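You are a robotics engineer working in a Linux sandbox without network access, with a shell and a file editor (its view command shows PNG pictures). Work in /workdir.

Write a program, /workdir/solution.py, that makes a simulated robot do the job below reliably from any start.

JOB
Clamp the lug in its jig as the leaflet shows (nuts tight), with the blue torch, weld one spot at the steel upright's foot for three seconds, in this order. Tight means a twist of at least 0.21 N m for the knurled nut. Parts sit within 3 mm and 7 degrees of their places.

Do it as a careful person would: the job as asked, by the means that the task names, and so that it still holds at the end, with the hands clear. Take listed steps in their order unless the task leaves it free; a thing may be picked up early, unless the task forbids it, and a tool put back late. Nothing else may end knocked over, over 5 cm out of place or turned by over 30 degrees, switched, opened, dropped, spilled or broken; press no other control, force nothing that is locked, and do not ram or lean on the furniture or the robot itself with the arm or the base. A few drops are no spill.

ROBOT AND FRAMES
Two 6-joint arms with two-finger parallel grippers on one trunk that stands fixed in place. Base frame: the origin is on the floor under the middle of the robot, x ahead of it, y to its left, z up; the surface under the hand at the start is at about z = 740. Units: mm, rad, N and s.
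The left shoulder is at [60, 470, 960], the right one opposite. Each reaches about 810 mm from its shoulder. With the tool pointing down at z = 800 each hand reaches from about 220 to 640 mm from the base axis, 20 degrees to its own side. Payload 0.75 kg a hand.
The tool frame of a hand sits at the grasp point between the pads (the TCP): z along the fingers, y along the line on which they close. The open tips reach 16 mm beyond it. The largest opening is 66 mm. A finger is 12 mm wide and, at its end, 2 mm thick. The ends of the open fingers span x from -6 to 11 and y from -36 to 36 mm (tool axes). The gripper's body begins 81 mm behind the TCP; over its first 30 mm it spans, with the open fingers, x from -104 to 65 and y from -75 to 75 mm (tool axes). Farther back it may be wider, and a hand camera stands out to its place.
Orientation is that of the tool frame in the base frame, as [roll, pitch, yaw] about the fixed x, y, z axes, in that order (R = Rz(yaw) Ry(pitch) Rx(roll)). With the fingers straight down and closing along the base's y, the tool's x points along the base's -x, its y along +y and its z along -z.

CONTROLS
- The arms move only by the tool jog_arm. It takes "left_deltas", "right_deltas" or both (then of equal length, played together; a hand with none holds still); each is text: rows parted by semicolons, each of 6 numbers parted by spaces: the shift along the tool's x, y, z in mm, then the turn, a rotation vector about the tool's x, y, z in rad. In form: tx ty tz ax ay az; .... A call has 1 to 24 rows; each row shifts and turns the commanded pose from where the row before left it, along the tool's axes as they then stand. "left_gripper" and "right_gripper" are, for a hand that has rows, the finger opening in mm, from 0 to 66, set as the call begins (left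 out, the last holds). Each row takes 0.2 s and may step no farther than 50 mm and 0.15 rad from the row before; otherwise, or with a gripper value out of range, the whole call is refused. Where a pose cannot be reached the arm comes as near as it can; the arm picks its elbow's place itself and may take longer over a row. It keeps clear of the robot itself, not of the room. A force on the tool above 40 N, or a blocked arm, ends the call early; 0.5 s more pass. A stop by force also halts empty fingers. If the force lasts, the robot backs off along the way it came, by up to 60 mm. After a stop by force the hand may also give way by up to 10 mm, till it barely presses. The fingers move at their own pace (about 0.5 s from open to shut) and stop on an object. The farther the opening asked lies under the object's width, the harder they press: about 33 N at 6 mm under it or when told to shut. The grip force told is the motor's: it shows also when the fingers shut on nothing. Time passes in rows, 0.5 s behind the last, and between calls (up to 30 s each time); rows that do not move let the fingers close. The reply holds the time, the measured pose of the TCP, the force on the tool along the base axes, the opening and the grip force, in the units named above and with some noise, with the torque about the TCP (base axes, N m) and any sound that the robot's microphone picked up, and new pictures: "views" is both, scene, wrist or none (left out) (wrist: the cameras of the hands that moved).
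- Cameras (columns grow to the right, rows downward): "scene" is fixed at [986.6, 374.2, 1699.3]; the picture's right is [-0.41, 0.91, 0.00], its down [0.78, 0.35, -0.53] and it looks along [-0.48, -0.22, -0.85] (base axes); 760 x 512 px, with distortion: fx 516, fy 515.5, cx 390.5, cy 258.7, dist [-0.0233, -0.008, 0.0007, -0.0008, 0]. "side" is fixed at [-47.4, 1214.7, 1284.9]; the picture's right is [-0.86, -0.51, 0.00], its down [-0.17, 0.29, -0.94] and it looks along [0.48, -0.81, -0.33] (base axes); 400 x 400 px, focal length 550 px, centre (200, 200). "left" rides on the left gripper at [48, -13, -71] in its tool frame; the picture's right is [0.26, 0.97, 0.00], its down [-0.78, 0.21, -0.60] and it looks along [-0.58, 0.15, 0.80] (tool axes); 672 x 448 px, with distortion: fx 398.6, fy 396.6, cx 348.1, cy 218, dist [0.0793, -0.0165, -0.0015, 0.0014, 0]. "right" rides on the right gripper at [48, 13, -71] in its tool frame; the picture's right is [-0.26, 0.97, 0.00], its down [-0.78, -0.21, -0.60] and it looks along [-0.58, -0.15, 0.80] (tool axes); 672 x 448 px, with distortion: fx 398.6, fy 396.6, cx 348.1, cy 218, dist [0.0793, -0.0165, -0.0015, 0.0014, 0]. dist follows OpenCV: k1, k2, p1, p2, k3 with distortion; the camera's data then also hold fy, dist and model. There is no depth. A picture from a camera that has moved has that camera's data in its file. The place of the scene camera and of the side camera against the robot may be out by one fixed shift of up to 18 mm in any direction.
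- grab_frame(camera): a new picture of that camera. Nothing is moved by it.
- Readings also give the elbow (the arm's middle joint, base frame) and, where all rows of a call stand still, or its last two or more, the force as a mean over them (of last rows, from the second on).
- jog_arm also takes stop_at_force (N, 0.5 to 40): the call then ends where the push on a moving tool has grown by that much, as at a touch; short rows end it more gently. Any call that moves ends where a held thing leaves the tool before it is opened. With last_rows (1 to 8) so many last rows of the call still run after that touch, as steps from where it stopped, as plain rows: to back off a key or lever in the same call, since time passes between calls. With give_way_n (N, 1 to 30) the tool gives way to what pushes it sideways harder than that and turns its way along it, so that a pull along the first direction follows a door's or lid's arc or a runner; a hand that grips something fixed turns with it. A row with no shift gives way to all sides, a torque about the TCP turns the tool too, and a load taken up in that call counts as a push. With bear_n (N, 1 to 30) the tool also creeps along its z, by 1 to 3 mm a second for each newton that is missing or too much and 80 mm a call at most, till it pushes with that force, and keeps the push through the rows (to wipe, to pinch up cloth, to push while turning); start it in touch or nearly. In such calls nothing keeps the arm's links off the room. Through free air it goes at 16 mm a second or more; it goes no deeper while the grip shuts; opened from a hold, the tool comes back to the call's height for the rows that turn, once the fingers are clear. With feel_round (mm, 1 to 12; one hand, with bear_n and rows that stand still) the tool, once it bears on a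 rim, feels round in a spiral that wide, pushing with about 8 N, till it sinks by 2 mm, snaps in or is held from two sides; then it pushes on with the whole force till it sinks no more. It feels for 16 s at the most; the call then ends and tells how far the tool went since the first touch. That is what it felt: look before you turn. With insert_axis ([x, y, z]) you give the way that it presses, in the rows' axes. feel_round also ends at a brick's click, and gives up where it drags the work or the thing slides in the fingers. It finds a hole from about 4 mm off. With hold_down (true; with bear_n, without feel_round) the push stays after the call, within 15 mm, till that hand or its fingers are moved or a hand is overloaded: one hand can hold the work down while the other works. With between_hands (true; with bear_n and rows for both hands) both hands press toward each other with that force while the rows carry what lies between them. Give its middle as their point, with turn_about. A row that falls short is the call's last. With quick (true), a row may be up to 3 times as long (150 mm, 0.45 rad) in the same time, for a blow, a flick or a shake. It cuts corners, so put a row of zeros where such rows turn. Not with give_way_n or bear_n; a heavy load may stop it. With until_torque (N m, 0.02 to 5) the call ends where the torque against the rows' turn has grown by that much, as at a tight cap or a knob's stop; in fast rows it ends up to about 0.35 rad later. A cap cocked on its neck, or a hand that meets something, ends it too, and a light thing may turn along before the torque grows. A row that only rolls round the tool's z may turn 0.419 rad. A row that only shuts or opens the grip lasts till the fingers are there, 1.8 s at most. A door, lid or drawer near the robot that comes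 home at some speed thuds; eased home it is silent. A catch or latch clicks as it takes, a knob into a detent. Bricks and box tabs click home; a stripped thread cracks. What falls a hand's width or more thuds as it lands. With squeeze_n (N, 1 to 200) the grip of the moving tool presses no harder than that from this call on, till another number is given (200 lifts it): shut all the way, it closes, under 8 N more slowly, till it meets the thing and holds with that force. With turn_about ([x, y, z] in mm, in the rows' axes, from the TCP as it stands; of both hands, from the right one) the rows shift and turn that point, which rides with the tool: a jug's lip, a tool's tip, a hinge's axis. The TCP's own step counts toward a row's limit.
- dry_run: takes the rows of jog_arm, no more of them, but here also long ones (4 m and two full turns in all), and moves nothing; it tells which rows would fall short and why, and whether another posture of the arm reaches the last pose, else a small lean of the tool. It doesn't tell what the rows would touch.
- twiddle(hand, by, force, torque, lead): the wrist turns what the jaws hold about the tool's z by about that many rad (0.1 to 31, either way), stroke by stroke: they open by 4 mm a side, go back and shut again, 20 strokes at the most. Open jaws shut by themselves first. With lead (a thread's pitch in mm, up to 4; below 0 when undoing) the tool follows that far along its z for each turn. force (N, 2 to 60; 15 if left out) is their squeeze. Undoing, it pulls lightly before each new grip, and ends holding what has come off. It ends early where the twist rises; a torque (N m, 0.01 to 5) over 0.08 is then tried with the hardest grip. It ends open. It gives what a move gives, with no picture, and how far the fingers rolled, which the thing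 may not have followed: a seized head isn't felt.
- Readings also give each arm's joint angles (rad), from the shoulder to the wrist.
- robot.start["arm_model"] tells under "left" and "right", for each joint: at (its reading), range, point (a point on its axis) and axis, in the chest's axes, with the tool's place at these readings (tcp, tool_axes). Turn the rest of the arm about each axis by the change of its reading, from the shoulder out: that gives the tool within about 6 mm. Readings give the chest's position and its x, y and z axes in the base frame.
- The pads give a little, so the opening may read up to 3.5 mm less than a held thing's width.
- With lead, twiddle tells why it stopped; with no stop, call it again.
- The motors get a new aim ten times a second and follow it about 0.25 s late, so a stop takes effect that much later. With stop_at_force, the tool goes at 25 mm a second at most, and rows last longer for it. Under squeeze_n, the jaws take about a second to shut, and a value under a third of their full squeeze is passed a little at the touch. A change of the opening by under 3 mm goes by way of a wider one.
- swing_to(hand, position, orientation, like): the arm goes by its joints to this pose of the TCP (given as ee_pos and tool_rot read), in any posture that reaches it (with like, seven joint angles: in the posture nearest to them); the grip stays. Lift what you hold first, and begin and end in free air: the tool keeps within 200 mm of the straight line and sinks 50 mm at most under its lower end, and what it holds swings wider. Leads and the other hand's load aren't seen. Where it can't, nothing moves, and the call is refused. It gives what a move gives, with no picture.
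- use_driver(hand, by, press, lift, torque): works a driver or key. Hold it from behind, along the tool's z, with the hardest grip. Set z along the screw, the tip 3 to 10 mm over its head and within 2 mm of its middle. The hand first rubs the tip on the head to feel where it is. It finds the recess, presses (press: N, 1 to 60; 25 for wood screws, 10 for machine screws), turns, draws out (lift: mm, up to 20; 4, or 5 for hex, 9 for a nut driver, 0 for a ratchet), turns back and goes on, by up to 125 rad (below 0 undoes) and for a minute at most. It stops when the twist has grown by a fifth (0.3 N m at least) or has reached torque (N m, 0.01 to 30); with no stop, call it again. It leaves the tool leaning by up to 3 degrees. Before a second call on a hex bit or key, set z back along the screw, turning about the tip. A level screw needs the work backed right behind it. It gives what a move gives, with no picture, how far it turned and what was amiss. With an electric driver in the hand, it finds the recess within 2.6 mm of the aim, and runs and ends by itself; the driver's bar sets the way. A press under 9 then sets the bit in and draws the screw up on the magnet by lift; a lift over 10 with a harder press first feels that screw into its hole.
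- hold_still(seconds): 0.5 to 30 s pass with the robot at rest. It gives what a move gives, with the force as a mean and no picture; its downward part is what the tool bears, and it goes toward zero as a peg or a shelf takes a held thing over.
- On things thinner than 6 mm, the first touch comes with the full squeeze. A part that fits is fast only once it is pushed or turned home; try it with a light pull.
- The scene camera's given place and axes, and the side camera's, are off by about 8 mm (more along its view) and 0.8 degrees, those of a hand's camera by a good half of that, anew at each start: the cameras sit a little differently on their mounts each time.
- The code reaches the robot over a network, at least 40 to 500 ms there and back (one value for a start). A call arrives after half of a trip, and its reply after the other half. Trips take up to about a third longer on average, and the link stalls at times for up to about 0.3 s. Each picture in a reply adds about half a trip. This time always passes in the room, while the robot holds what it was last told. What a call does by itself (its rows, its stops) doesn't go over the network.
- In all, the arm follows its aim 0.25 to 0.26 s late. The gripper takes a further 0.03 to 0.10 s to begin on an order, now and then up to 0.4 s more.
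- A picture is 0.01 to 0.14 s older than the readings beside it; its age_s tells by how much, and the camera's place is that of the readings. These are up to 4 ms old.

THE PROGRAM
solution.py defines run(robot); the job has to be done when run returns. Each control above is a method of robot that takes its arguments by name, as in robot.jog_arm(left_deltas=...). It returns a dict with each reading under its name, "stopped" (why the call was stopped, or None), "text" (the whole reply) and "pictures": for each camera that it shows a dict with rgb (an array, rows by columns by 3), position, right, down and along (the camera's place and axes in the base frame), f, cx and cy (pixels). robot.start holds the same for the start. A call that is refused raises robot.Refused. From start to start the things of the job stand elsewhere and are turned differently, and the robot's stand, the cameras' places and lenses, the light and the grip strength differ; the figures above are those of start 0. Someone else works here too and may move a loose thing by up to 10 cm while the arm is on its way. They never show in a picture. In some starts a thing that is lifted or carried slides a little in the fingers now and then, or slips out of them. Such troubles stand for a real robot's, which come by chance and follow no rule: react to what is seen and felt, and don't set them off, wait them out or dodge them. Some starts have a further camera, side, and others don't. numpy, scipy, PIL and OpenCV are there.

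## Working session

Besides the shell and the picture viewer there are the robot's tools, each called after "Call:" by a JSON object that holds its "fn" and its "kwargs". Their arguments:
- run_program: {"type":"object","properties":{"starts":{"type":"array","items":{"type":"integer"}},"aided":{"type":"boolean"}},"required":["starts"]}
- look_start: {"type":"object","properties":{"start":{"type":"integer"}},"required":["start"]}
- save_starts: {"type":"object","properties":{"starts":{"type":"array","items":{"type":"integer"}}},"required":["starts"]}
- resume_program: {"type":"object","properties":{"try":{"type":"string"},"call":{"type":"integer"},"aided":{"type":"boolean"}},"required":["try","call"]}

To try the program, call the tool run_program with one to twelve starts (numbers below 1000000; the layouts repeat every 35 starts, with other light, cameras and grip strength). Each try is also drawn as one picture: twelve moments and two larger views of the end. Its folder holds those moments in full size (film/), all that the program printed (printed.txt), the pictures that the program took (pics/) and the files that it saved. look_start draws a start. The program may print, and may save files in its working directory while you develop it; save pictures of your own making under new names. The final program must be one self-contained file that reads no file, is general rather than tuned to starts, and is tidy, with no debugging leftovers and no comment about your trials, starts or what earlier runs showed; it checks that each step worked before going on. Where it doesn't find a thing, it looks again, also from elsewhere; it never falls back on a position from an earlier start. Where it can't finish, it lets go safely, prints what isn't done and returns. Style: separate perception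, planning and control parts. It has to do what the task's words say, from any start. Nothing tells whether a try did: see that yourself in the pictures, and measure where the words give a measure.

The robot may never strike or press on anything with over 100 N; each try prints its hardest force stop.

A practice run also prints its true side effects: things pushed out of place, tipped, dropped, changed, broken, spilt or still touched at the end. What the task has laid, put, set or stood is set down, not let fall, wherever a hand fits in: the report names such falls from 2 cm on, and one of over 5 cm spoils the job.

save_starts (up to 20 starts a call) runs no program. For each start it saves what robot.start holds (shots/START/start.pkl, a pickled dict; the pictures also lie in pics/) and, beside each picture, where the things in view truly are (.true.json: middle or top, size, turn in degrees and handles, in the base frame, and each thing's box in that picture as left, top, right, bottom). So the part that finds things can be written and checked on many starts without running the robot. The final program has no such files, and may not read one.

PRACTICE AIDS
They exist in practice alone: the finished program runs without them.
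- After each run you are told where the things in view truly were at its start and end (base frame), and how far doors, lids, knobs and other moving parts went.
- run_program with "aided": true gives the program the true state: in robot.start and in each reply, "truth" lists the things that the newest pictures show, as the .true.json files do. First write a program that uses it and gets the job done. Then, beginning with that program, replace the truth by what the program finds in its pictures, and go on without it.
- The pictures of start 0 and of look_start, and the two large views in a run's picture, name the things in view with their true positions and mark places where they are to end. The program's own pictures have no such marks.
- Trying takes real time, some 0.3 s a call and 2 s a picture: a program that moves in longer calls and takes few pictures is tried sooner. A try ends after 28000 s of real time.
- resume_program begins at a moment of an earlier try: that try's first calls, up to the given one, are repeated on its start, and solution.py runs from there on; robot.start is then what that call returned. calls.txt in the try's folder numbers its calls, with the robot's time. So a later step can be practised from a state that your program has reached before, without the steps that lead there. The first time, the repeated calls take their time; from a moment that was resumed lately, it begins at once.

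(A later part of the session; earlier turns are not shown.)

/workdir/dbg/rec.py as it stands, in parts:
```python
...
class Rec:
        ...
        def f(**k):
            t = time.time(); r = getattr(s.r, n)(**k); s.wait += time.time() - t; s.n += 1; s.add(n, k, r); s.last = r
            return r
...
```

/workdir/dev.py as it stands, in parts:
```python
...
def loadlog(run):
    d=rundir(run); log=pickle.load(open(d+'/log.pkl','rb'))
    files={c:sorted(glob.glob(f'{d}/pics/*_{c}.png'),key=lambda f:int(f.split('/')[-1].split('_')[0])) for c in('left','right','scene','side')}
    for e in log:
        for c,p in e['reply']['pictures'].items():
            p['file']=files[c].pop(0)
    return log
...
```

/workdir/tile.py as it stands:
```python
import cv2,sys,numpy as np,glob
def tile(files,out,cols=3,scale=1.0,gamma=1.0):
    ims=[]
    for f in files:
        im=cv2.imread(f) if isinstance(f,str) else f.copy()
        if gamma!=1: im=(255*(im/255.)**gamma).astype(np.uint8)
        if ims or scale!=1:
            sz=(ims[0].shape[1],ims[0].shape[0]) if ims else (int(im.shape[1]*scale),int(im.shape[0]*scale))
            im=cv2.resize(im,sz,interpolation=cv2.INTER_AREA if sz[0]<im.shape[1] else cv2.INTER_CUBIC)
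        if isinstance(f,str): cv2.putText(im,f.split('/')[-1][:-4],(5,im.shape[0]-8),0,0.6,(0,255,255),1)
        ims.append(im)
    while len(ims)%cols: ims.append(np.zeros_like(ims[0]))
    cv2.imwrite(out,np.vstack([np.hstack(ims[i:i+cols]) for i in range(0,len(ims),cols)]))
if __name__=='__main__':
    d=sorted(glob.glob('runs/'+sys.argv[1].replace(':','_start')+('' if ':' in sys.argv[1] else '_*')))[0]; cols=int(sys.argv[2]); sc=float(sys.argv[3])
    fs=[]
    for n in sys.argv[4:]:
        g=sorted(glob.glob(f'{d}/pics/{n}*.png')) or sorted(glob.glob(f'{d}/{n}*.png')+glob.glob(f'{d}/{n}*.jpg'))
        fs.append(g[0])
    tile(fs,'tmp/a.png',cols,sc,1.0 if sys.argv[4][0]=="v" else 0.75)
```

```bash
cd /workdir; cat src/j_job.py; cat exp/main.py dbg/rec.py al.py
```

```text
# ======================================================================================
# Control: the job
# ======================================================================================

HARD = 200  # a squeeze that leaves the grip its whole strength
TIGHT = 0.3  # N m, with a margin over the 0.21 that the nuts need
WELD_SECONDS = 3.0


class Job:
    def __init__(self, robot):
        self.arms = [Arm(robot, "left"), Arm(robot, "right")]
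        self.bench = Bench()
        self.planner = Planner(self.bench, self.arms)
        self.last_seen = {}

    def other(self, arm):
        return self.arms[arm is self.arms[0]]

    def rest(self, arm):
        if np.abs(arm.wanted - rest_posture(arm))[:5].max() > 0.05:
            arm.travel(rest_posture(arm))

    def views(self, *arms):
        views = {arm: arm.view() for arm in arms}
        for arm, view in views.items():
            other = self.other(arm)
            if apart(arm.tool, other.tool)[0] < 350:
                mask_hand(view, other.tool, other.gap, HAND_HULLS)
        return views

    # ---- Looking around

    def find_jig(self):
        """Put the world's origin under the jig."""
        for point, arm in itertools.product([(20, -20, 0), (20, -160, 0), (20, 120, 0), (120, 0, 0)], self.arms[::-1]):
            posture = self.planner.overlook(arm, np.array(point), 370)
            if posture is not None:
                self.rest(self.other(arm))
                arm.travel(posture, opening=OPEN)
                tool = self.bench.find_jig(arm.view())
                if tool is not None:
                    offset = (arm.tool - tool)[:3, 3] * [1, 1, 0]
                    for each in self.arms:
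                        each.calibration.origin += offset
                    return
        raise Trouble("the jig was not found")

    def calibrate(self, arm):
        self.rest(self.other(arm))
        for _ in range(10):
            arm.travel(self.planner.lesson(arm), opening=OPEN)
            self.bench.watch(self.views(arm), [self.bench.jig])
            if len(arm.calibration.sightings) == 5:
                note("terms", np.degrees(arm.calibration.terms[:8]), arm.calibration.terms[8:], arm.mount[:3, 3])  #DBG
                return
        raise Trouble(f"the {arm.hand} camera does not make out the jig")

    def search(self, wanted, points):
        """Look down on points, one after the other, till as many things of each kind are known as wanted."""
        def missing(kind):
            return sum(thing.kind is kind for thing in self.bench.things) < wanted[kind]
        for distance, (x, y) in itertools.product((330, 260), points):
            arm = self.arms[bool(y < 0)]
            posture = self.planner.overlook(arm, np.array([x, y, 0]), distance)
            if posture is not None:
                self.rest(self.other(arm))
                arm.travel(posture, opening=OPEN)
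                view = arm.view()
                for kind in wanted:
                    while missing(kind) and self.bench.spot(view, kind):
                        pass
                if not any(map(missing, wanted)):
                    return
        raise Trouble("not found: " + ", ".join(kind.name for kind in wanted if missing(kind)))

    def survey(self):
        self.find_jig()
        for arm, side, wanted in ((self.arms[1], -1, {TORCH: 1, NUT: 2}), (self.arms[0], 1, {BOARD: 1, CLAMP: 2})):
            self.calibrate(arm)
            self.search(wanted, sweep_from((0, 200 * side)))

    def find_again(self, thing):
        """Forget a thing, with what stood with it, and look for it around its last place."""
        kind = self.bench.set_of(thing)[0].kind
        if kind not in SETS:
            raise Trouble(f"the {thing.kind.name} is lost")
        count = sum(other.kind is kind for other in self.bench.things)
        self.bench.things = self.bench.besides(*self.bench.set_of(thing))
        self.search({kind: count}, [thing.place[:2, 3]] + sweep_from(thing.place[:2, 3]))

    # ---- Taking and setting down

    def take(self, move):
        arm, thing, kind = move.arm, move.thing, move.thing.kind
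        self.rest(self.other(arm))
        arm.travel(within_reach(arm, shift(z=30) @ backed(thing.place @ move.grasp, 70)), opening=OPEN)
        if not self.bench.locate(arm.view(), thing, 12):
            raise Lost(thing)
        arm.glide(backed(thing.place @ move.grasp, 35))
        if not self.bench.locate(arm.view(), thing, 4):
            raise Lost(thing)
        tool = thing.place @ move.grasp
        arm.glide(backed(tool, 22), pace=4, opening=opening_for(kind) if move.square else OPEN)
        arm.glide(backed(tool, 3), pace=3)
        arm.settle(tool, 0.8)
        hold = inv(arm.tool) @ thing.place
        arm.grip(0, squeeze_n=HARD)
        note("gripped", arm.gap, deg(mismatch(tool, arm.tool)))  #DBG
        if arm.gap < kind.width - 4 or move.square and arm.gap > kind.width + 2:
            self.let_go(arm)
            raise Trouble(f"the fingers missed the {kind.name}")
        arm.held, arm.hold, arm.held_gap = thing, shift(y=-apply(hold @ move.grasp, PAD)[1]) @ hold, arm.gap
        arm.glide(shift(z=kind.entry + 16) @ tool, pace=3, free=False)

    @staticmethod
    def let_go(arm):
        arm.held = None
        arm.grip(arm.gap + 14)
        arm.glide(backed(arm.tool, 35), pace=5, free=False)
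        arm.grip(OPEN, rows=1)

    def sight(self, arms, anchors, learn=True):
        """Look at what the first arm holds. Gives the tool's pose on it, as that arm has to be told it here."""
        arm, thing = arms[0], arms[0].held
        fit = self.bench.watch(self.views(*arms), anchors, learn=learn)
        if not shown(fit, thing):
            raise Trouble(f"the {thing.kind.name} does not show in the fingers")
        seen = pose(thing.place[:3, 3], (arm.tool @ arm.hold)[:3, :3])
        return inv(seen) @ arm.tool

    def bring(self, move, above):
        """Carry what the arm holds to above its goal, and get the other arm to look on. Gives the arms that look."""
        arm, helper, kind = move.arm, self.other(move.arm), move.thing.kind
        tool = move.goal @ inv(arm.hold)
        arm.travel(within_reach(arm, shift(z=above + 45) @ tool))
        arm.glide(shift(z=above) @ tool, pace=8)
        if move.final:
            posture = self.planner.viewpoint(helper, arm, [tool, arm.tool, backed(tool, 35)], OPEN,
                                             Thing(kind, Frame(shift(z=kind.entry) @ move.goal)), tool[:3, 1])
            if posture is not None:
                helper.travel(posture, opening=OPEN)
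                return [arm, helper]
        return [arm]

    def sink(self, arms, anchors, goal, entry, depth):
        """Steer the held thing down by sight till it is at `depth` or gets no farther. Gives its offset then."""
        arm, waits, pressed, expected = arms[0], 0, 0.0, np.inf
        for _ in range(14):
            self.sight(arms, anchors, learn=False)
            offset = (inv(goal) @ arm.held.place)[:3, 3]
            sideways, height = -(goal[:3, :3] @ offset)[:2].clip(-3, 3), offset[2]
            pressed = max(0.0, pressed + height - expected) if height < entry + 1.5 else 0.0
            note("      SINK", six(inv(goal) @ arm.held.place), "pressed %.1f" % pressed, waits)  #DBG
            if height < depth + 0.6 or pressed > 5:
                break
            if height > entry + 4:
                down = height - entry - 2.5
            elif height > entry + 0.5 and np.linalg.norm(sideways) > (0.55 if entry else 3) and waits < 3:
                down, waits = 0.0, waits + 1
            else:
                down = min(4.5 if height > entry - 2 else 7, height - depth + 1.5, 7.5 - pressed)
            arm.steer(0.9 * sideways, down)
            expected = height - down
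        return offset

    def lower(self, arms, anchors, goal, entry=0.0, caught=2.5, depth=0.0):
        """Bring the held thing down onto its goal, which meets it at the height `entry` and guides it from `caught` on."""
        arm = arms[0]
        for aim in np.vstack([np.zeros((2, 2)), circle(0, 0, 1.2, 4)]):
            for height in (entry + 14, entry + 8):
                arm.glide(shift(z=height) @ goal @ self.sight(arms, anchors), pace=3)
            x, y, z = self.sink(arms, anchors, goal @ shift(*aim), entry, depth)
            if z < caught and np.hypot(x, y) < (1.9 if entry else 8):
                return
            arm.glide(shift(z=entry + 26 - z) @ arm.tool, pace=3, free=False)
        raise Trouble(f"the {arm.held.kind.name} does not go down onto its place")

    def set_down(self, move):
        """Put the held thing on its goal and let go. Tells whether it rests there."""
        arm, thing, kind = move.arm, move.thing, move.thing.kind
        entry = kind.entry * move.final
        arms = self.bring(move, entry + 25)
        if not move.square:
            arm.glide(move.goal @ inv(arm.hold), pace=2, free=False)
            self.let_go(arm)
            raise Lost(thing)
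        try:
            self.lower(arms, self.bench.fixed, move.goal, *[entry, kind.caught, 5.4 * (kind is NUT)] * move.final)
            place = thing.place
            if kind is NUT and move.final:
                self.start_thread(arm, pose(place[:3, 3]))
            self.let_go(arm)
            thing.rest_at(pose(np.r_[place[:2, 3], place[2, 3] if kind is NUT else move.goal[2, 3]], move.goal[:3, :3]))
            if not move.final:
                if not self.bench.locate(arm.view(), thing, 5):
                    raise Lost(thing)
                return False
            if not shown(self.bench.watch(self.views(*arms), self.bench.fixed, thing), thing):
                raise Lost(thing)
        finally:
            self.rest(self.other(arm))
        miss = to_step(inv(move.goal) @ thing.place)
        seated = np.all(np.abs(miss) < spread([2, 2, 7.5 if kind is NUT else 1.5], 4))
        note("SET", kind.name, seated, deg(miss))  #DBG
        thing.rest_at(move.goal @ shift(*miss[:2].clip(-0.3, 0.3), miss[2] * (kind is NUT)) if seated else thing.place)
        return seated

    def install(self, kind, seat):
        """Seat a part of this kind, in several attempts if need be."""
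        for attempt in range(8):
            try:
                move = self.planner.next_move(self.bench.loose(kind), seat, 0.4 + 0.2 * attempt)
                note("MOVE", kind.name, move.arm.hand, "final" if move.final else six(move.goal), round(move.score, 2), describe(move.goal @ move.grasp))  #DBG
                self.take(move)
                if self.set_down(move):
                    if kind is NUT:
                        checkpoint("on_stud", self)  #DBG
                        self.screw_down(move.thing, seat)
                    self.bench.fixed.append(move.thing)
                    return
            except Lost as lost:
                note("LOST", lost)  #DBG
                self.find_again(lost.thing)
        raise Trouble(f"the {kind.name} could not be seated")

    # ---- The nuts

    def start_thread(self, arm, axis):
        """Turn a nut that has just been put on its stud as far as the hand gets."""
        tools = np.array([axis @ shift(z=-1.5) @ rz(-degrees) @ inv(axis) @ arm.tool for degrees in range(0, 121, 6)])
        good = (arm.calibration.margin(tools) > 0) & (clearance(tools, opening_for(NUT), self.bench.besides(arm.held)) > 1)
        count = np.argmin(np.r_[True, good[1:], False])
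        arm.follow([arm.calibration.joints(tool) for tool in tools[:count]], free=False)
        note("started", 6 * count, arm.gap, arm.force, arm.moment)  #DBG

    def nut_height(self, arm, nut):
        x, y, _ = nut.place[:3, 3]
        if not shown(self.bench.watch(self.views(arm), self.bench.fixed, nut), nut):
            raise Lost(nut)
        nut.rest_at(shift(x, y, nut.place[2, 3]))
        return nut.place[2, 3]

    @staticmethod
    def stroke(arm, nut, grasps, **options):
        postures = [arm.calibration.joints(nut.place @ grasp) for grasp in grasps]
        stopped = arm.follow(postures[:1] * 2 + postures, **options)
        note("stroke", options.get("opening"), len(grasps), arm.gap, "F", arm.force, "M", arm.moment, "err", deg(mismatch(nut.place @ grasps[-1], arm.tool)))  #DBG
        return stopped

    def screw_down(self, nut, seat):
        nut.rest_at(shift(*seat[:2, 3], nut.place[2, 3]))
        arm, grasps = self.planner.strokes(nut)
        note("STROKES", arm.hand, len(grasps), describe(grasps[0]), describe(grasps[-1]))  #DBG
        self.rest(self.other(arm))
        arm.travel(within_reach(arm, shift(z=45) @ nut.place @ grasps[0]), opening=opening_for(NUT))
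        arm.glide(shift(z=22) @ nut.place @ grasps[0], pace=6)
        self.nut_height(arm, nut)
        arm.glide(nut.place @ grasps[0], pace=3)
        for _ in range(450 // len(grasps)):
            arm.settle(nut.place @ grasps[0], 1.5)
            left = self.nut_height(arm, nut) - seat[2, 3]
            stopped = self.stroke(arm, nut, grasps, free=False, opening=0, squeeze_n=15 if left > 4 else HARD, until_torque=TIGHT)
            reached = np.argmin([apart(arm.tool, nut.place @ grasp)[1] for grasp in grasps])
            self.stroke(arm, nut, grasps[reached::-1], opening=opening_for(NUT))
            if stopped and left < 1:
                break
        checkpoint("snug", self)  #DBG
        middle = grasps[len(grasps) // 2 - 2:len(grasps) // 2 + 3]
        self.stroke(arm, nut, grasps[:len(grasps) // 2 + 3])
        for _ in range(5):
            self.stroke(arm, nut, middle[::-1], opening=opening_for(NUT))
            self.stroke(arm, nut, middle, free=False, opening=0, squeeze_n=HARD)
        self.let_go(arm)
        self.nut_height(arm, nut)

    # ---- The weld

    def weld(self):
        torch, = self.bench.loose(TORCH)
        stand, = self.bench.loose(STAND)
        move, squeeze = self.planner.weld(torch)
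        arm, other = move.arm, self.other(move.arm)
        note("WELD", round(move.score, 2), six(move.goal), (move.goal @ NOZZLE)[:3, 2])  #DBG
        self.take(move)
        arms = self.bring(move, 25)
        for height in (4, 0):
            arm.glide(shift(z=height) @ move.goal @ self.sight(arms, self.bench.fixed), pace=2)
        self.sight(arms, self.bench.fixed)
        note("nozzle", apply(torch.place, NOZZLE[:3, 3]) - CORNER)  #DBG
        self.rest(other)
        other.travel(within_reach(other, backed(torch.place @ squeeze, 110)), opening=OPEN)
        for distance in (45, 0):
            self.sight([arm, other], self.bench.fixed)
            other.glide(backed(torch.place @ squeeze, distance), pace=6)
        other.settle(torch.place @ squeeze, 1)
        self.sight([arm, other], self.bench.fixed)
        other.grip(0, rows=3, squeeze_n=HARD)
        note(other.time, other.gap, versus(torch))  #DBG
        other.view()
        other.grip(0, rows=9)
        note(other.time, other.gap, versus(torch))  #DBG
        other.grip(OPEN)
        note(other.time, other.gap)  #DBG
        other.glide(backed(other.tool, 70))
        other.view()
        other.swing(within_reach(other, backed(other.tool, 40)))
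        self.rest(other)
        arm.glide(shift(0, -20, 40) @ arm.tool)
        back = Move(0, arm, torch, move.grasp, stand.place @ CRADLE, False)
        self.lower(self.bring(back, 45), [stand], back.goal)
        self.let_go(arm)
        self.rest(arm)


def run(robot):
    global JIG_AT
    r=Rec(robot,N0)
    try:
        if STATE: job=restore(STATE); JIG_AT=job.jig_at
        else:
            job=Job(r); to=[t for t in r.start.get('truth',[]) if t['name']=='blue torch']
            JIG_AT=job.jig_at=np.array([round((to[0]['centre'][0]-465)/50)*50+445,round(to[0]['centre'][1],-1)+280,740]) if to else None
            job.survey(); checkpoint('survey',job)
        for kind,seat in LEAFLET[len(job.bench.fixed)-1:STOP]:
            job.install(kind,seat); checkpoint(kind.name,job)
        if STOP>8: job.weld()
    except Exception: traceback.print_exc(file=sys.stdout)
    finally: r.save(); print('\n'*1500+' '*600)
import sys, pickle, time, base64, zlib, traceback
np.set_printoptions(precision=2, suppress=True, linewidth=170)
class Rec:
    def __init__(s, robot, n0=0):
        s.r = robot; s.log = []; s.start = robot.start; s.Refused = robot.Refused; s.n = n0; s.wait = 0; s.pics = 0; s.t0 = time.time(); s.add('start', {}, robot.start)
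        global REC; REC = s
    def add(s, n, k, r):
        r = dict(r); r['pictures'] = {c: {a: b for a, b in p.items() if a != 'rgb'} for c, p in r.get('pictures', {}).items()}
        s.pics += len(r['pictures'])
        s.log.append(dict(name=n, args=k, reply=r, n=s.n))
    def __getattr__(s, n):
        def f(**k):
            t = time.time(); r = getattr(s.r, n)(**k); s.wait += time.time() - t; s.n += 1; s.add(n, k, r); s.last = r
            return r
        return f
    def save(s):
        pickle.dump(s.log, open('log.pkl', 'wb'))
        print(f'calls {s.n} pics {s.pics} wait {s.wait:.0f} total {time.time()-s.t0:.0f}')
class _P(pickle.Pickler):
    def persistent_id(s, o):
        if isinstance(o, Rec): return 'REC'
        if isinstance(o, (Shape, type)):
            for k, v in globals().items():
                if v is o and (isinstance(o, Shape) or o.__module__ == Shape.__module__): return k
class _U(pickle.Unpickler):
    def persistent_load(s, k): return globals().get(k)
def checkpoint(name, state):
    _P(open(f'state_{REC.n:04d}_{name}.pkl', 'wb')).dump(state); print(f'== checkpoint {name} call {REC.n} t={time.time()-REC.t0:.0f}')
def restore(blob):
    import io
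    return _U(io.BytesIO(zlib.decompress(base64.b64decode(blob)))).load()
def six(T):
    s = to_step(T); return np.r_[s[:3], np.degrees(s[3:])]
def deg(s): return np.r_[s[:3], np.degrees(s[3:])]
def show(fit, label):
    for i, view in enumerate(fit.views):
        im = (255 * (view.rgb[:, :, ::-1] / 255.) ** 0.75).astype(np.uint8).copy()
        for t in fit.traces:
            if t.view is not view or not len(t.local): continue
            for p, f in zip(view.project(apply(t.body.frame.world, t.local)), t.match(1.0)[1]):
                x, y = int(round(p[0])), int(round(p[1]))
                if 0 <= x < im.shape[1] and 0 <= y < im.shape[0]: im[y, x] = (0, 255, 0) if f > 0.5 else (255, 0, 255)
        cv2.imwrite(f'v{REC.n:04d}{"abc"[i]}_{label}.png', im)
def truth(name):
    for e in REC.log[::-1]:
        out = [(t['centre'], t.get('yaw'), t.get('tilt')) for t in e['reply'].get('truth', []) if name in t['name']]
        if out: return out
REC = None; JIG_AT = None
def note(*a):
    print(REC.n if REC else '', *[str(x).replace('  ', ' ').replace('  ', ' ') if isinstance(x, np.ndarray) else x for x in a])
def describe(T):
    return 'head %.0f lean %.0f camz %.1f' % (bearing(T[:3, 2]) if T[2, 2] > -.999 else bearing(-T[:3, 0]), np.degrees(np.arccos(np.clip(-T[2, 2], -1, 1))), T[2, 0])
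def versus(thing):
    if not REC: return ''
    tr = [t for e in REC.log[-2:] for t in e['reply'].get('truth', []) if t['name'].endswith(thing.kind.name)]
    if not tr or JIG_AT is None: return ''
    t = min(tr, key=lambda t: np.linalg.norm(np.array(t['centre']) - JIG_AT - thing.place[:3, 3]))
    return 'TRUE %s %s %s' % (np.array(t['centre']) - JIG_AT, t.get('yaw'), t.get('tilt'))
from dev import *
from viz import *
from tile import tile
import time
for _f in sorted(glob.glob('/workdir/src/[a-z]_*.py'))+['/workdir/dbg/rec.py']: exec(compile(open(_f).read(),_f,'exec'))
def pic(p):
    p=dict(p); p['rgb']=cv2.imread(p['file'])[:,:,::-1]; return p
def start(s): return pickle.load(open(f'/workdir/shots/{s}/start.pkl','rb'))
def things(s):
    out={}
    for f in sorted(glob.glob(f'/workdir/shots/{s}/pics/*.true.json')):
        for t in json.load(open(f))['things']: out[t['name'],tuple(t['centre'])]=t
    return list(out.values())
_s=start(0); CAL={h:Calibration(Chain(_s['arm_model'][h],_s['chest position'])) for h in('left','right')}
def state(run,n): 
    return _U(open(glob.glob(rundir(run)+f'/state_{n:04d}_*')[0],'rb')).load()
exec('def adjust'+open('/workdir/ba.py').read().split('def adjust')[1])

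class FakeArm:
    def __init__(s,h,origin):
        s.hand=h; s.chain=CAL[h].chain; s.calibration=Calibration(s.chain); s.calibration.origin=np.array(origin,float); s.mount=told_mount(h); s.wanted=np.zeros(6); s.q=s.wanted=rest_posture(s); s.held=None; s.gap=66
def fake(n):
    th=things(n); to=[t for t in th if t['name']=='blue torch'][0]; J=np.array([to['centre'][0]-20,round(to['centre'][1],-1)+280,740]); b=Bench()
    for t in th:
        k={'slotted plate':BOARD,'strap clamp':CLAMP,'knurled nut':NUT,'blue torch':TORCH}.get(t['name'])
        if k:
            T=shift(*(np.array(t['centre'])-J)[:2])@rz(t['yaw'])@{BOARD:shift(0,50),TORCH:rz(180)}.get(k,np.eye(4)); f=Frame(T); b.things+=[Thing(m,f,l) for m,l in SETS[k]]
    return b,Planner(b,[FakeArm(h,J) for h in('left','right')]),J
```

```bash
cd /workdir; cat pr sub.py tile.py dev.py; cat tmp/plan.py tmp/lag.py; ls runs; ./pr 016:12 185
```

```text
#!/bin/bash
# pr 012:4 [from [to]]
d=runs/$(echo $1 | sed 's/:/_start/'); d=$(ls -d $d ${d}_* 2>/dev/null | head -1)
grep -v '^ *$' $d/printed.txt | grep -v '^ *~*^*$' | awk -v a=${2:-0} -v b=${3:-99999} '{ if ($1 ~ /^[0-9]+$/) n=$1; if (n>=a && n<=b) print }' | tr -d "'" | sed 's/  */ /g; s/\[ /[/g; s/ \]/]/g' | cut -c1-${W:-200}
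def sub(p,*pairs):
    p='/workdir/src/'+[f for f in __import__('os').listdir('/workdir/src') if f.startswith(p+'_')][0] if len(p)==1 else p
    s=open(p).read()
    for a,b in zip(pairs[::2],pairs[1::2]):
        assert s.count(a)==1,(s.count(a),a)
        s=s.replace(a,b)
    open(p,'w').write(s)
import cv2,sys,numpy as np,glob
def tile(files,out,cols=3,scale=1.0,gamma=1.0):
    ims=[]
    for f in files:
        im=cv2.imread(f) if isinstance(f,str) else f.copy()
        if gamma!=1: im=(255*(im/255.)**gamma).astype(np.uint8)
        if ims or scale!=1:
            sz=(ims[0].shape[1],ims[0].shape[0]) if ims else (int(im.shape[1]*scale),int(im.shape[0]*scale))
            im=cv2.resize(im,sz,interpolation=cv2.INTER_AREA if sz[0]<im.shape[1] else cv2.INTER_CUBIC)
        if isinstance(f,str): cv2.putText(im,f.split('/')[-1][:-4],(5,im.shape[0]-8),0,0.6,(0,255,255),1)
        ims.append(im)
    while len(ims)%cols: ims.append(np.zeros_like(ims[0]))
    cv2.imwrite(out,np.vstack([np.hstack(ims[i:i+cols]) for i in range(0,len(ims),cols)]))
if __name__=='__main__':
    d=sorted(glob.glob('runs/'+sys.argv[1].replace(':','_start')+('' if ':' in sys.argv[1] else '_*')))[0]; cols=int(sys.argv[2]); sc=float(sys.argv[3])
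    fs=[]
    for n in sys.argv[4:]:
        g=sorted(glob.glob(f'{d}/pics/{n}*.png')) or sorted(glob.glob(f'{d}/{n}*.png')+glob.glob(f'{d}/{n}*.jpg'))
        fs.append(g[0])
    tile(fs,'tmp/a.png',cols,sc,1.0 if sys.argv[4][0]=="v" else 0.75)
import json,pickle,glob,cv2,numpy as np
from scipy.spatial.transform import Rotation as Ro
np.set_printoptions(precision=2,suppress=True,linewidth=170)
class Cam:
    def __init__(s,d):
        s.p=np.array(d['position'],float); R=np.array([d['right'],d['down'],d['along']],float).T
        u,_,v=np.linalg.svd(R); s.R=u@v
        s.K=np.array([[d['f'],0,d['cx']],[0,d.get('fy',d['f']),d['cy']],[0,0,1.]]); s.D=np.array(d.get('dist',[0]*5),float)
        s.rgb=d.get('rgb')
    def proj(s,P):
        X=(np.atleast_2d(P)-s.p)@s.R
        return cv2.projectPoints(X.reshape(-1,1,3).astype(float),np.zeros(3),np.zeros(3),s.K,s.D)[0][:,0]
    def ray(s,uv):
        n=cv2.undistortPoints(np.array(uv,float).reshape(-1,1,2),s.K,s.D)[:,0]
        return np.c_[n,np.ones(len(n))]@s.R.T
    def onz(s,uv,z):
        d=s.ray(uv); return s.p+d*((z-s.p[2])/d[:,2])[:,None]
def load(run,n):
    f=glob.glob(f'/workdir/runs/{run}_*/pics/{n}*.png')[0]
    c=Cam(json.load(open(f[:-4]+'.json'))); c.rgb=cv2.imread(f)[:,:,::-1].copy(); return c
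import sys; sys.path.insert(0,'/workdir/old')
def rundir(run): return sorted(glob.glob('/workdir/runs/'+run.replace(':','_start')+('' if ':' in run else '_*')))[0]
def loadlog(run):
    d=rundir(run); log=pickle.load(open(d+'/log.pkl','rb'))
    files={c:sorted(glob.glob(f'{d}/pics/*_{c}.png'),key=lambda f:int(f.split('/')[-1].split('_')[0])) for c in('left','right','scene','side')}
    for e in log:
        for c,p in e['reply']['pictures'].items():
            p['file']=files[c].pop(0)
    return log
def load(run,n):
    f=sorted(glob.glob(f'{rundir(run)}/pics/{n}*.png'))[0]
    c=Cam(json.load(open(f[:-4]+'.json'))); c.rgb=cv2.imread(f)[:,:,::-1].copy(); return c
from al import *
import os
for n in eval(os.environ.get('N','range(35)')):
    b,P,J=fake(n); t0=time.time(); out=[]
    for kind,seat in LEAFLET:
        try:
            for att in range(4):
                m=P.next_move(b.loose(kind),seat,.4+.2*att); T=m.goal@m.grasp; h=''
                if m.final:
                    m.arm.held=m.thing; h='' if P.viewpoint(P.arms[m.arm is P.arms[0]],m.arm,[T,shift(z=kind.entry+25)@T,backed(T,35)],66,Thing(kind,Frame(shift(z=kind.entry)@m.goal)),T[:3,1]) is not None else '?'; m.arm.held=None
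                out.append('%s%s%.0f%s:%.2f%s%s'%(kind.name[0],m.arm.hand[0].upper(),np.degrees(np.arccos(np.clip(-T[2,2],-1,1))),'f' if T[2,0]>0 else '',m.score,h,' ' if m.final else ">" if m.square else "~")); m.thing.rest_at(m.goal)
                if m.final: b.fixed.append(m.thing); break
            if kind is NUT: a,g=P.strokes(m.thing); out.append('(%s%.0f/%d) '%(a.hand[0].upper(),np.degrees(np.arccos(np.clip(-g[0][2,2],-1,1))),6*len(g)-6))
        except Trouble as e: out.append('FAIL-'+kind.name+' ')
        except IndexError: out.append('none ')
    try: m,s=P.weld(b.loose(TORCH)[0]); out.append('w%.2f'%m.score)
    except Trouble: out.append('FAIL-weld')
    print(n,J[:2],''.join(out),'%.0fs'%(time.time()-t0),flush=True)
from al import *
def lagdata(run,h):
    L=loadlog(run); ch=CAL[h].chain
    def meas(r): return pose(r[h+'_ee_pos'],Rotation.from_euler('xyz',r[h+'_tool_rot']).as_matrix())
    q=ch.joints(meas(L[0]['reply'])); C=ch.forward(q+np.array([0,-0.004,-0.015,0,-0.002,0])); out=[]
    for e in L[1:]:
        r=e['reply']
        if e['name']=='swing_to' and e['args']['hand']==h: C=pose(e['args']['position'],Rotation.from_euler('xyz',e['args']['orientation']).as_matrix())
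        elif e['name']=='jog_arm' and h+'_deltas' in e['args']:
            for row in e['args'][h+'_deltas'].split(';'): C=C@from_step(np.array(row.split(),float))
        else: continue
        q0=q; q=ch.joints(meas(r)); T=ch.forward(q)
        Jm=np.array([mismatch(T,ch.forward(q+d))/1e-5 for d in np.eye(6)*1e-5]); tau=Jm@np.r_[np.array(r[h+'_force'])/1000,r[h+'_moment']]
        out.append(dict(n=e['n'],q=q,dq=q-q0,c=ch.joints(C),C=C,tau=tau,T=T))
        if r['stopped']: C=meas(r)
    return out
from scipy.optimize import least_squares
def fitE(D,h):
    ch=CAL[h].chain; q=np.array([d['q'] for d in D]); sg=np.sign([d['dq'] for d in D]); C=np.array([d['C'] for d in D]); big=np.abs([d['dq'] for d in D])>0.004
    T=ch.forward(q)
    def G(pt,upto):
        out=np.zeros((len(q),6))
        for j in range(upto):
            d=np.zeros(6); d[j]=1e-5; out[:,j]=(pt(q+d)-pt(q))/1e-5/1000
        return out
    g=np.array([G(lambda q:ch.elbow(q)[:,2],6),G(lambda q:(ch.forward(q)@shift(z=-200))[:,2,3],6),G(lambda q:ch.forward(q)[:,2,3],6)])
    def lag(p): return (ch.joints(pose((400,0,900))@from_step(p[:6]*[1,1,1,.001,.001,.001])@pose((-400,0,-900))@C)-q)*1000
    def model(p):
        gg=np.tensordot([1,p[6],p[7]],g,1); return gg*p[8:14]+sg*(p[14:20]+p[20:26]*np.abs(gg))
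    r=least_squares(lambda p:np.r_[((lag(p)-model(p))*big).ravel(),p*.02],np.r_[np.zeros(6),1,.5,np.ones(18)*3],loss='soft_l1')
    return r.x,lag(r.x),model(r.x)
003_start9
004_start0
005_start17
005_start25
006_start17
007_start17
008_start17
009_start10
009_start2
009_start6
009_start9
010_start17
011_start2
011_start3
012_start4
012_start9
013_start4
014_start4
015_start4
015_start9
016_start12
016_start4
185 watch left moved [0.34 0.39 -0.52 -0.09 0.04 0.12] [0.80 148, 0.79 490, 0.80 78] F [-5.1 6.2 3.6]
185 watch right moved [-0.18 0.14 0.39 -0.06 0.1 -0.14] [0.81 147, 0.79 376, 0.84 72] F [1.5 0.7 2.6]
185 clamp [77.93 -0.11 28.15 0.95 -0.87 -0.12] slip [0.22 -0.05 -0.3 -0.09 -0.08 -0.09] TRUE [77. 0. 34.] 0.0 1
185 SINK [0.23 -0.11 0.15 0.95 -0.87 -0.12] pressed 3.5 0
190 watch left moved [0.31 -0.04 -0.44 -0.1 -0.01 0.17] [0.87 154, 0.90 384, 0.93 92] F [5.4 -6.7 -3.4]
190 watch right moved [-0.45 -0.03 0.5 -0.13 0.03 -0.15] [0.82 155, 0.80 451, 0.85 96] F [1.5 0.7 2.6]
190 clamp [77.68 -0.17 27.67 0.35 -0.03 -0.02] slip [0. 0. 0. 0. 0. 0.] TRUE [77. 0. 34.] 0.0 0
191 SET clamp True [-0.02 -0.17 -0.33 0.35 -0.03 -0.02]
== checkpoint clamp call 191 t=318
191 MOVE clamp left final 0.72 head -0 lean 10 camz 0.2
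194 locate clamp [-112.41 120.33 0.67 0.01 -0.03 -64.73] moved [-3.04 8.2 0.64 0.01 -0.04 0.21] 0.23 137 0.23 137 TRUE [-134. 122. 6.] -154.0 0
194 LOST the clamp is not where it was expected
196 locate clamp [-134.97 120.89 -0.57 0.02 -0.13 -153.72] moved [-0.29 -0.78 -0.57 -0.09 -0.03 1.28] 0.93 109 0.93 109 TRUE [-134. 122. 6.] -154.0 0
196 MOVE clamp left final 0.85 head -0 lean 30 camz -0.5
198 locate clamp [-133.85 122.52 -1.98 -0.15 0.17 -153.87] moved [1.11 1.63 -1.42 0.19 0.16 -0.14] 0.91 84 0.91 84 TRUE [-134. 122. 6.] -154.0 0
200 locate clamp [-133.91 122.53 -1.96 0.03 0.31 -153.72] moved [-0.05 0.01 0.03 0.12 -0.1 0.15] 0.88 211 0.88 211 TRUE [-134. 122. 6.] -154.0 0
205 gripped 21.8 [0.65 0.25 0.24 -0.25 -0.1 0.21]
207 STOP left stopped in row 9 (left hand): the held thing left the tool; the commanded pose is now the measured one []
207 LOST the clamp is not where it was expected
Traceback (most recent call last):
 File "solution.py", line 1626, in install
 if self.set_down(move):
 File "solution.py", line 1593, in set_down
 arms = self.bring(move, entry + 25)
 File "solution.py", line 1546, in bring
 arm.travel(within_reach(arm, shift(z=above + 45) @ tool))
 File "solution.py", line 1376, in travel
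 self.swing(*route(self, self.wanted, posture), **options)
 File "solution.py", line 1373, in swing
 self.follow(postures[:-1] + [0.7 * postures[-1] + 0.3 * last_but_one, postures[-1]], **options)
 File "solution.py", line 1357, in follow
 stopped = self._jog(commands + commands[-1:], **options)
 File "solution.py", line 1329, in _jog
 raise Lost(thing)
<run_path>.Lost: the clamp is not where it was expected
During handling of the above exception, another exception occurred:
Traceback (most recent call last):
 File "solution.py", line 1797, in run
 job.install(kind,seat); checkpoint(kind.name,job)
 File "solution.py", line 1634, in install
 self.find_again(lost.thing)
 File "solution.py", line 1500, in find_again
 self.search({kind: count}, [thing.place[:2, 3]] + sweep_from(thing.place[:2, 3]))
 File "solution.py", line 1478, in search
 arm.travel(posture, opening=OPEN)
 File "solution.py", line 1376, in travel
 self.swing(*route(self, self.wanted, posture), **options)
 File "solution.py", line 1373, in swing
 self.follow(postures[:-1] + [0.7 * postures[-1] + 0.3 * last_but_one, postures[-1]], **options)
 File "solution.py", line 1361, in follow
 raise Trouble(f"the {self.hand} arm was held up")
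<run_path>.Trouble: the left arm was held up
calls 208 pics 97 wait 298 total 348
```

View /workdir/start0/pics/000_scene.png

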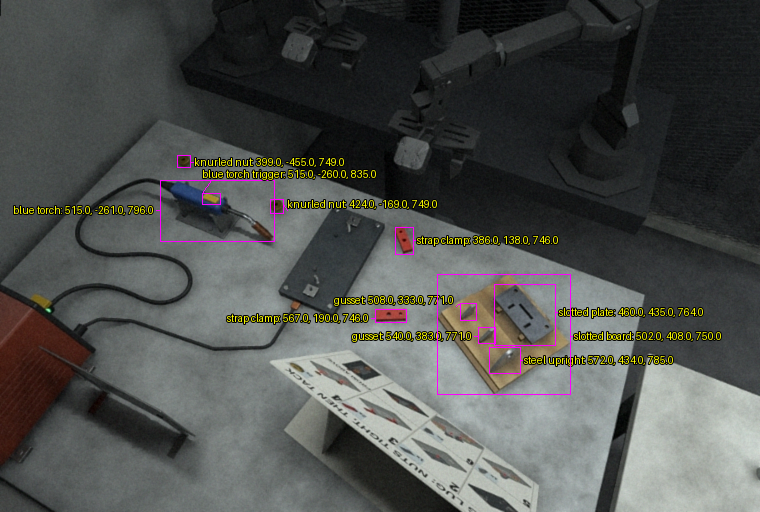

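```bash
cd /workdir; cat > tmp/x.py <<'E'
from al import *
L=loadlog('016:12')
for e in L[205:]:
    print(e['n'],e['name'],{k:(v if not isinstance(v,str) else len(v.split(';'))) for k,v in e['args'].items()}); print(e['reply']['text'][:900]); 
    if 'ctl' in e: print({k:(v*1000 if isinstance(v,np.ndarray) else v) for k,v in e['ctl'].items()})
    if 'left_deltas' in e['args']: print(np.array([r.split() for r in e['args']['left_deltas'].split(';')],float))
E
python3 - < tmp/x.py
```

```text
205 jog_arm {'left_deltas': 2, 'squeeze_n': 200, 'left_gripper': 0.0}
time: 334.4
left_ee_pos: [404.9, 136.6, 758.0]
left_tool_rot: [-3.096, 0.513, -2.628]
left_force: [-3.1, 2.0, 4.4]
left_mean force: [-2.53, 2.24, 3.73]
left_moment: [0.16, -0.1, 0.08]
left_finger_gap: 21.8
left_finger_force: 32.5
left_joint angles: [0.972, 0.719, 0.0, 1.648, -0.724, 0.819, 1.99]
left_elbow: [196.8, 269.9, 1145.9]
right_ee_pos: [309.3, -472.8, 974.2]
right_tool_rot: [-3.138, 0.003, -1.958]
right_force: [1.5, 0.1, 0.3]
right_mean force: [1.81, 0.63, -0.5]
right_moment: [0.02, 0.01, -0.05]
right_finger_gap: 65.9
right_finger_force: 0.1
right_joint angles: [-0.012, -0.321, 0.0, 2.194, 0.002, 1.262, -1.197]
right_elbow: [22.1, -470.0, 1263.0]
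left joints allow a turn about the tool's z of: [5.061, -1.047]
chest position: [-0.1, -0.0, 959.9]
chest axes: [[1.0, 0.0, 0.0001], [0.0, 1.0, 0.0], [-0.0001, 0.0, 1.0]]
[[0. 0. 0. 0. 0. 0.]
 [0. 0. 0. 0. 0. 0.]]
206 jog_arm {'left_deltas': 13}
time: 337.7
left_ee_pos: [403.3, 138.6, 789.6]
left_tool_rot: [-3.109, 0.509, -2.634]
left_force: [2.0, -2.8, -4.6]
left_moment: [-0.07, -0.05, 0.0]
left_finger_gap: 21.8
left_finger_force: 33.1
left_joint angles: [0.972, 0.646, 0.0, 1.655, -0.679, 0.878, 1.923]
left_elbow: [189.1, 282.0, 1164.1]
right_ee_pos: [309.3, -472.9, 974.2]
right_tool_rot: [-3.138, 0.003, -1.958]
right_force: [2.2, 0.4, -1.0]
right_moment: [0.02, -0.03, -0.05]
right_finger_gap: 65.9
right_finger_force: 0.1
right_joint angles: [-0.012, -0.321, 0.0, 2.194, 0.002, 1.262, -1.197]
right_elbow: [22.1, -470.0, 1263.0]
left joints allow a turn about the tool's z of: [4.887, -1.047]
chest position: [0.0, -0.0, 959.9]
chest axes: [[1.0, 0.0, 0.0], [0.0, 1.0, 0.0], [0.0, 0.0, 1.0]]
{'hand': 'left', 'free': False, 'held': 'clamp', 'q': array([ -970.92,   841.9 ,  1457.75,   677.13,   877.65, -1921.84]), 'wanted': array([ -973.46,   836.93,  1453.56,   682.23,   879.82, -1922.19]), 'command': array([ -978.17,   813.19,  1439.87,   678.32,   881.08, -1917.34]), 'heading': array([-1000., -1000.,  1000., -1000.,  1000.,  1000.]), 'trim': array([ 0.08,  4.98, -7.87, -1.65,  3.52,  1.61]), 'play': array([ 4.8 ,  4.39,  0.74,  2.26, -2.26,  3.24]), 'start': array([ -971.62,   916.03,  1451.05,   725.62,   818.69, -1992.22])}
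[[ -8.13  -6.3  -12.36   0.03  -0.    -0.02]
 [  0.53   5.25  -0.34  -0.01   0.     0.01]
 [ -1.4   -0.15  -2.6   -0.    -0.     0.  ]
 [ -1.4   -0.15  -2.6   -0.    -0.     0.  ]
 [ -1.4   -0.14  -2.6   -0.    -0.     0.  ]
 [ -1.4   -0.14  -2.6   -0.    -0.     0.  ]
 [ -1.4   -0.14  -2.6   -0.    -0.     0.  ]
 [  2.53  -1.54  -4.72   0.     0.     0.01]
 [ -1.4   -0.14  -2.6   -0.    -0.     0.  ]
 [ -1.4   -0.14  -2.6   -0.    -0.     0.  ]
 [ -1.4   -0.14  -2.6   -0.    -0.     0.  ]
 [ -1.4   -0.13  -2.6   -0.    -0.     0.  ]
 [  0.     0.     0.     0.     0.     0.  ]]
207 jog_arm {'left_deltas': 14}
time: 340.1
left_ee_pos: [428.1, 87.6, 939.0]
left_tool_rot: [-3.116, 0.501, -2.821]
left_force: [3.9, -6.1, -0.6]
left_moment: [-0.03, 0.06, -0.02]
left_finger_gap: 0.0
left_finger_force: 25.3
left_joint angles: [0.976, 0.524, 0.0, 1.302, -0.511, 1.19, 1.452]
left_elbow: [173.1, 303.0, 1190.0]
right_ee_pos: [309.3, -473.0, 974.2]
right_tool_rot: [-3.136, 0.003, -1.958]
right_force: [1.3, 0.1, 0.1]
right_moment: [0.03, 0.06, -0.03]
right_finger_gap: 65.9
right_finger_force: 0.1
right_joint angles: [-0.012, -0.321, 0.0, 2.196, 0.002, 1.262, -1.197]
right_elbow: [22.1, -470.0, 1263.0]
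left joints allow a turn about the tool's z of: [4.363, -1.571]
chest position: [0.0, -0.0, 959.9]
chest axes: [[1.0, 0.0, 0.0], [0.0, 1.0, 0.0], [0.0, 0.0, 1.0]]
stopped in row 9 (left hand): the held thing left the tool; the commanded pose is now the measured one
[[-19.14 -10.97 -28.52   0.01  -0.01  -0.01]
 [-16.36  -3.82 -26.21   0.    -0.    -0.  ]
 [-15.61  -1.72 -26.63   0.    -0.    -0.  ]
 [-14.72   0.35 -26.98   0.     0.     0.  ]
 [-13.67   2.38 -27.27   0.     0.01   0.  ]
 [  6.81 -27.24  10.45   0.02   0.01   0.09]
 [ -0.94 -27.81   1.15   0.05   0.01   0.08]
 [ -2.5  -26.17   2.43   0.05   0.     0.08]
 [ -3.83 -24.31   3.54   0.05  -0.     0.08]
 [ -4.88 -22.28   4.47   0.05  -0.01   0.08]
 [ 20.71   5.16  34.1   -0.02   0.01   0.  ]
 [ 12.29   1.42  19.96   0.     0.     0.  ]
 [  5.51   0.87   8.4    0.     0.     0.  ]
 [  0.     0.     0.     0.     0.     0.  ]]
208 jog_arm {'left_deltas': 15, 'left_gripper': 66.0}
time: 343.8
left_ee_pos: [425.7, 103.4, 996.2]
left_tool_rot: [-3.084, -0.377, -2.068]
left_force: [-1.2, 0.6, -2.9]
left_mean force: [-1.28, 0.52, -2.63]
left_moment: [-0.01, -0.09, -0.03]
left_finger_gap: 65.9
left_finger_force: 0.1
left_joint angles: [0.649, 0.478, 0.0, 1.15, 0.368, 1.405, 1.691]
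left_elbow: [212.0, 355.0, 1199.2]
right_ee_pos: [309.2, -472.9, 974.1]
right_tool_rot: [-3.136, 0.003, -1.958]
right_force: [1.3, -0.1, 0.7]
right_mean force: [1.18, -0.22, 0.26]
right_moment: [0.03, 0.08, -0.03]
right_finger_gap: 65.9
right_finger_force: 0.0
right_joint angles: [-0.012, -0.321, 0.0, 2.196, 0.002, 1.262, -1.197]
right_elbow: [22.1, -470.0, 1263.0]
left joints allow a turn about the tool's z of: [4.712, -1.222]
chest position: [0.0, -0.0, 959.9]
chest axes: [[1.0, 0.0, 0.0], [0.0, 1.0, 0.0], [0.0, 0.0, 1.0]]
{'hand': 'left', 'free': True, 'held': None, 'q': array([ -649.43,   674.39,   954.09,  -367.76,  1404.07, -1692.31]), 'wanted': array([ -659.14,   709.46,   965.45,  -354.83,  1407.2 , -1702.44]), 'command': array([ -654.26,   684.46,   931.09,  -358.74,  1408.46, -1704.07]), 'heading': array([ 1000., -1000., -1000., -1000.,  1000., -1000.]), 'trim': array([ 0.08,  4.98, -7.87, -1.65,  3.52,  1.61]), 'play': array([ 4.8 ,  4.39,  0.74,  2.26, -2.26,  3.24]), 'start': array([ -976.67,   720.67,  1105.14,   512.41,  1191.21, -1454.14])}
[[-14.9   -8.42 -23.59   0.05  -0.01  -0.02]
 [ -2.04   6.47   3.66  -0.01   0.07  -0.09]
 [ -0.37   4.4    1.57  -0.01   0.07  -0.08]
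 [ -0.56   3.51   0.51  -0.01   0.07  -0.08]
 [ -0.6    2.64  -0.59  -0.01   0.07  -0.08]
 [ -0.51   1.81  -1.7   -0.01   0.07  -0.08]
 [ -0.29   1.05  -2.82  -0.01   0.07  -0.07]
 [  0.06   0.36  -3.93  -0.01   0.07  -0.07]
 [  0.53  -0.25  -5.04  -0.01   0.07  -0.07]
 [  1.1   -0.76  -6.13  -0.01   0.07  -0.07]
 [  1.78  -1.18  -7.19  -0.01   0.07  -0.06]
 [  2.53  -1.48  -8.22  -0.01   0.07  -0.06]
 [  0.    -0.    -0.     0.     0.     0.  ]
 [  0.    -0.    -0.     0.     0.     0.  ]
 [  0.     0.     0.     0.     0.     0.  ]]
```

```bash
cd /workdir; ls runs/016_start12 | grep -v '^v0' ; cat > tmp/x.py <<'E'
from al import *
for run in ('016:4','016:12'):
  L=loadlog(run)
  for h in('left','right'):
    C=[(e['n'],e['ctl']) for e in L if 'ctl' in e and e['ctl']['hand']==h]
    stop=[e['n'] for e in L if e['reply'].get('stopped') and h+'_deltas' in e['args']]
    C=[c for n,c in C if n<(stop[0] if stop else 1e9)]
    q=np.array([c['q'] for c in C]); cm=np.array([c['command'] for c in C]); dq=np.diff(q,axis=0); lag=(cm-q)[1:]*1000
    hd=np.array([c['heading'] for c in C])[1:]
    free=np.array([c['free'] for c in C])[1:]
    print(run,h,len(C),stop[:3])
    for j in range(6):
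        s=''
        for lo,hi in((0.002,0.02),(0.02,0.1),(0.1,9)):
            for sg in(-1,1):
                m=(hd[:,j]==sg)&(dq[:,j]*sg>lo)&(dq[:,j]*sg<hi)&(free|(lo<.01))
                if m.sum()>1: s+=' %5.1f±%3.1f(%2d)'%(np.median(lag[m,j]),1.5*np.median(np.abs(lag[m,j]-np.median(lag[m,j]))),m.sum())
                else: s+=' '*14
            s+=' |'
        print('  ',j,s)
E
python3 - < tmp/x.py; ./pr 016:4 31 71 | grep -E 'SINK|SET|MOVE|grip'
```

```text
calls.txt
film
film.png
log.pkl
pics
printed.txt
solution.py
state_0040_survey.pkl
state_0085_plate.pkl
state_0191_clamp.pkl
016:4 left 92 [455]
   0   -5.4±1.6(15)   0.4±1.6( 6) |  -2.9±2.1( 6)   0.8±6.5( 2) |  -4.6±2.6(11)  -0.1±2.4(12) |
   1                 -7.3±6.4(22) |                -6.9±4.5(16) | -19.4±9.8( 8)  -7.5±3.5(17) |
   2  -13.9±4.9(18)  -4.0±7.1(16) | -16.0±2.3( 5)  -0.5±8.3( 7) | -13.2±1.3( 4)   3.1±4.9( 9) |
   3   -2.2±7.4( 9)   2.4±5.0(17) |  -6.9±8.9( 6)   7.6±13.1(10) |  -4.4±4.3(14)   2.0±4.2( 9) |
   4   -1.3±3.8(17)  -3.9±5.5( 7) |  -3.6±4.9(16)               |  -5.3±4.9(14)  -4.0±3.1( 4) |
   5   -5.2±3.0(16)  -0.2±4.3( 6) |  -8.9±8.1(11)  10.8±1.5( 4) |  -5.1±7.7( 3)   6.9±2.0( 8) |
016:4 right 160 []
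   0   -6.7±2.8( 8)   3.2±1.2(11) |  -7.7±0.8( 2)   5.1±2.2( 6) |  -6.5±1.9(45)   0.1±4.4(10) |
   1  -25.5±10.3( 6)  -3.3±7.9(35) |                 1.2±6.6(43) | -14.2±3.1( 6)  -5.4±5.1(11) |
   2  -35.9±4.9(12) -11.9±11.6(15) | -49.8±8.4(37)  -6.7±4.1( 7) | -24.1±0.9( 4)  -1.3±3.1( 8) |
   3   -0.6±10.3(16)   3.3±3.5(19) |  -6.9±2.0( 5)   7.2±2.8(11) |  -0.7±6.3( 9)   2.6±5.0(45) |
   4   -3.1±4.8(21)   4.0±6.5(14) |  -1.6±4.8(14)  15.4±7.1(35) |  -6.4±2.2(10)   0.6±2.5( 3) |
   5   -0.1±8.4(16)   5.8±4.8(17) |  -6.7±4.5(12)   2.7±2.3( 5) |   3.2±6.4(40)   0.9±2.3( 3) |
016:12 left 81 [207]
   0   -8.6±1.8( 8)   4.8±1.4(11) |  -6.5±1.3( 5)   4.7±0.8( 4) |  -1.1±0.8( 6)   3.0±1.6( 8) |
   1                 -5.5±4.8(22) |                -4.0±2.7(16) | -32.8±8.0( 4)  -6.6±5.9( 9) |
   2  -26.3±7.7(16) -16.2±17.7( 6) | -29.8±13.3( 4) -16.3±11.1(10) |                -1.8±11.7( 6) |
   3   -5.1±5.5( 9)   1.9±7.2(16) | -11.5±2.0( 3)   2.2±1.9(10) |  -5.9±3.6( 5)   1.7±1.8( 6) |
   4    2.8±4.4(24)   1.4±3.0( 6) |   3.0±3.2(12)               |   0.4±2.2( 8)               |
   5   -0.6±3.2(20)   1.2±6.9( 8) |  -3.4±4.7( 9)   3.9±2.9( 2) |   0.2±4.9( 3)   0.9±3.2( 5) |
016:12 right 13 []
   0                              |  -5.0±2.5( 2)               |   1.9±2.0( 4)   2.4±1.8( 3) |
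   1                              |                             | -16.7±3.7( 5) -13.0±2.1( 3) |
   2                  4.7±2.4( 2) |                             |                -1.6±2.5( 6) |
   3                              |                             |  -4.4±2.1( 4)   6.6±3.2( 5) |
   4   -9.1±1.0( 2)               |                             |  -4.5±0.8( 5)   0.1±8.5( 3) |
   5    4.6±5.1( 2)               |                             |  -4.2±1.6( 3)               |
31 MOVE plate left final 0.23 head 0 lean 46 camz 0.7
41 gripped 57.7 [-0.15 -0.13 0.07 -0.05 0.13 0.18]
56 SINK [0.74 0.13 12.41 0.42 -0.12 -0.16] pressed 0.0 0
59 SINK [-0.17 -0.52 7.77 0.29 0. -0.12] pressed 0.0 0
62 SINK [-0.28 -0.12 4.35 0.61 -0.01 -0.21] pressed 1.1 0
65 SINK [0.42 -0.76 4.33 0.74 -0.42 -0.16] pressed 6.9 0
71 SET plate True [0.29 -0.56 -0.26 0.33 0.06 0.02]
71 MOVE clamp left [-42. 230. 0. 0. 0. 120.] 0.42 head -100 lean 38 camz 0.6
```

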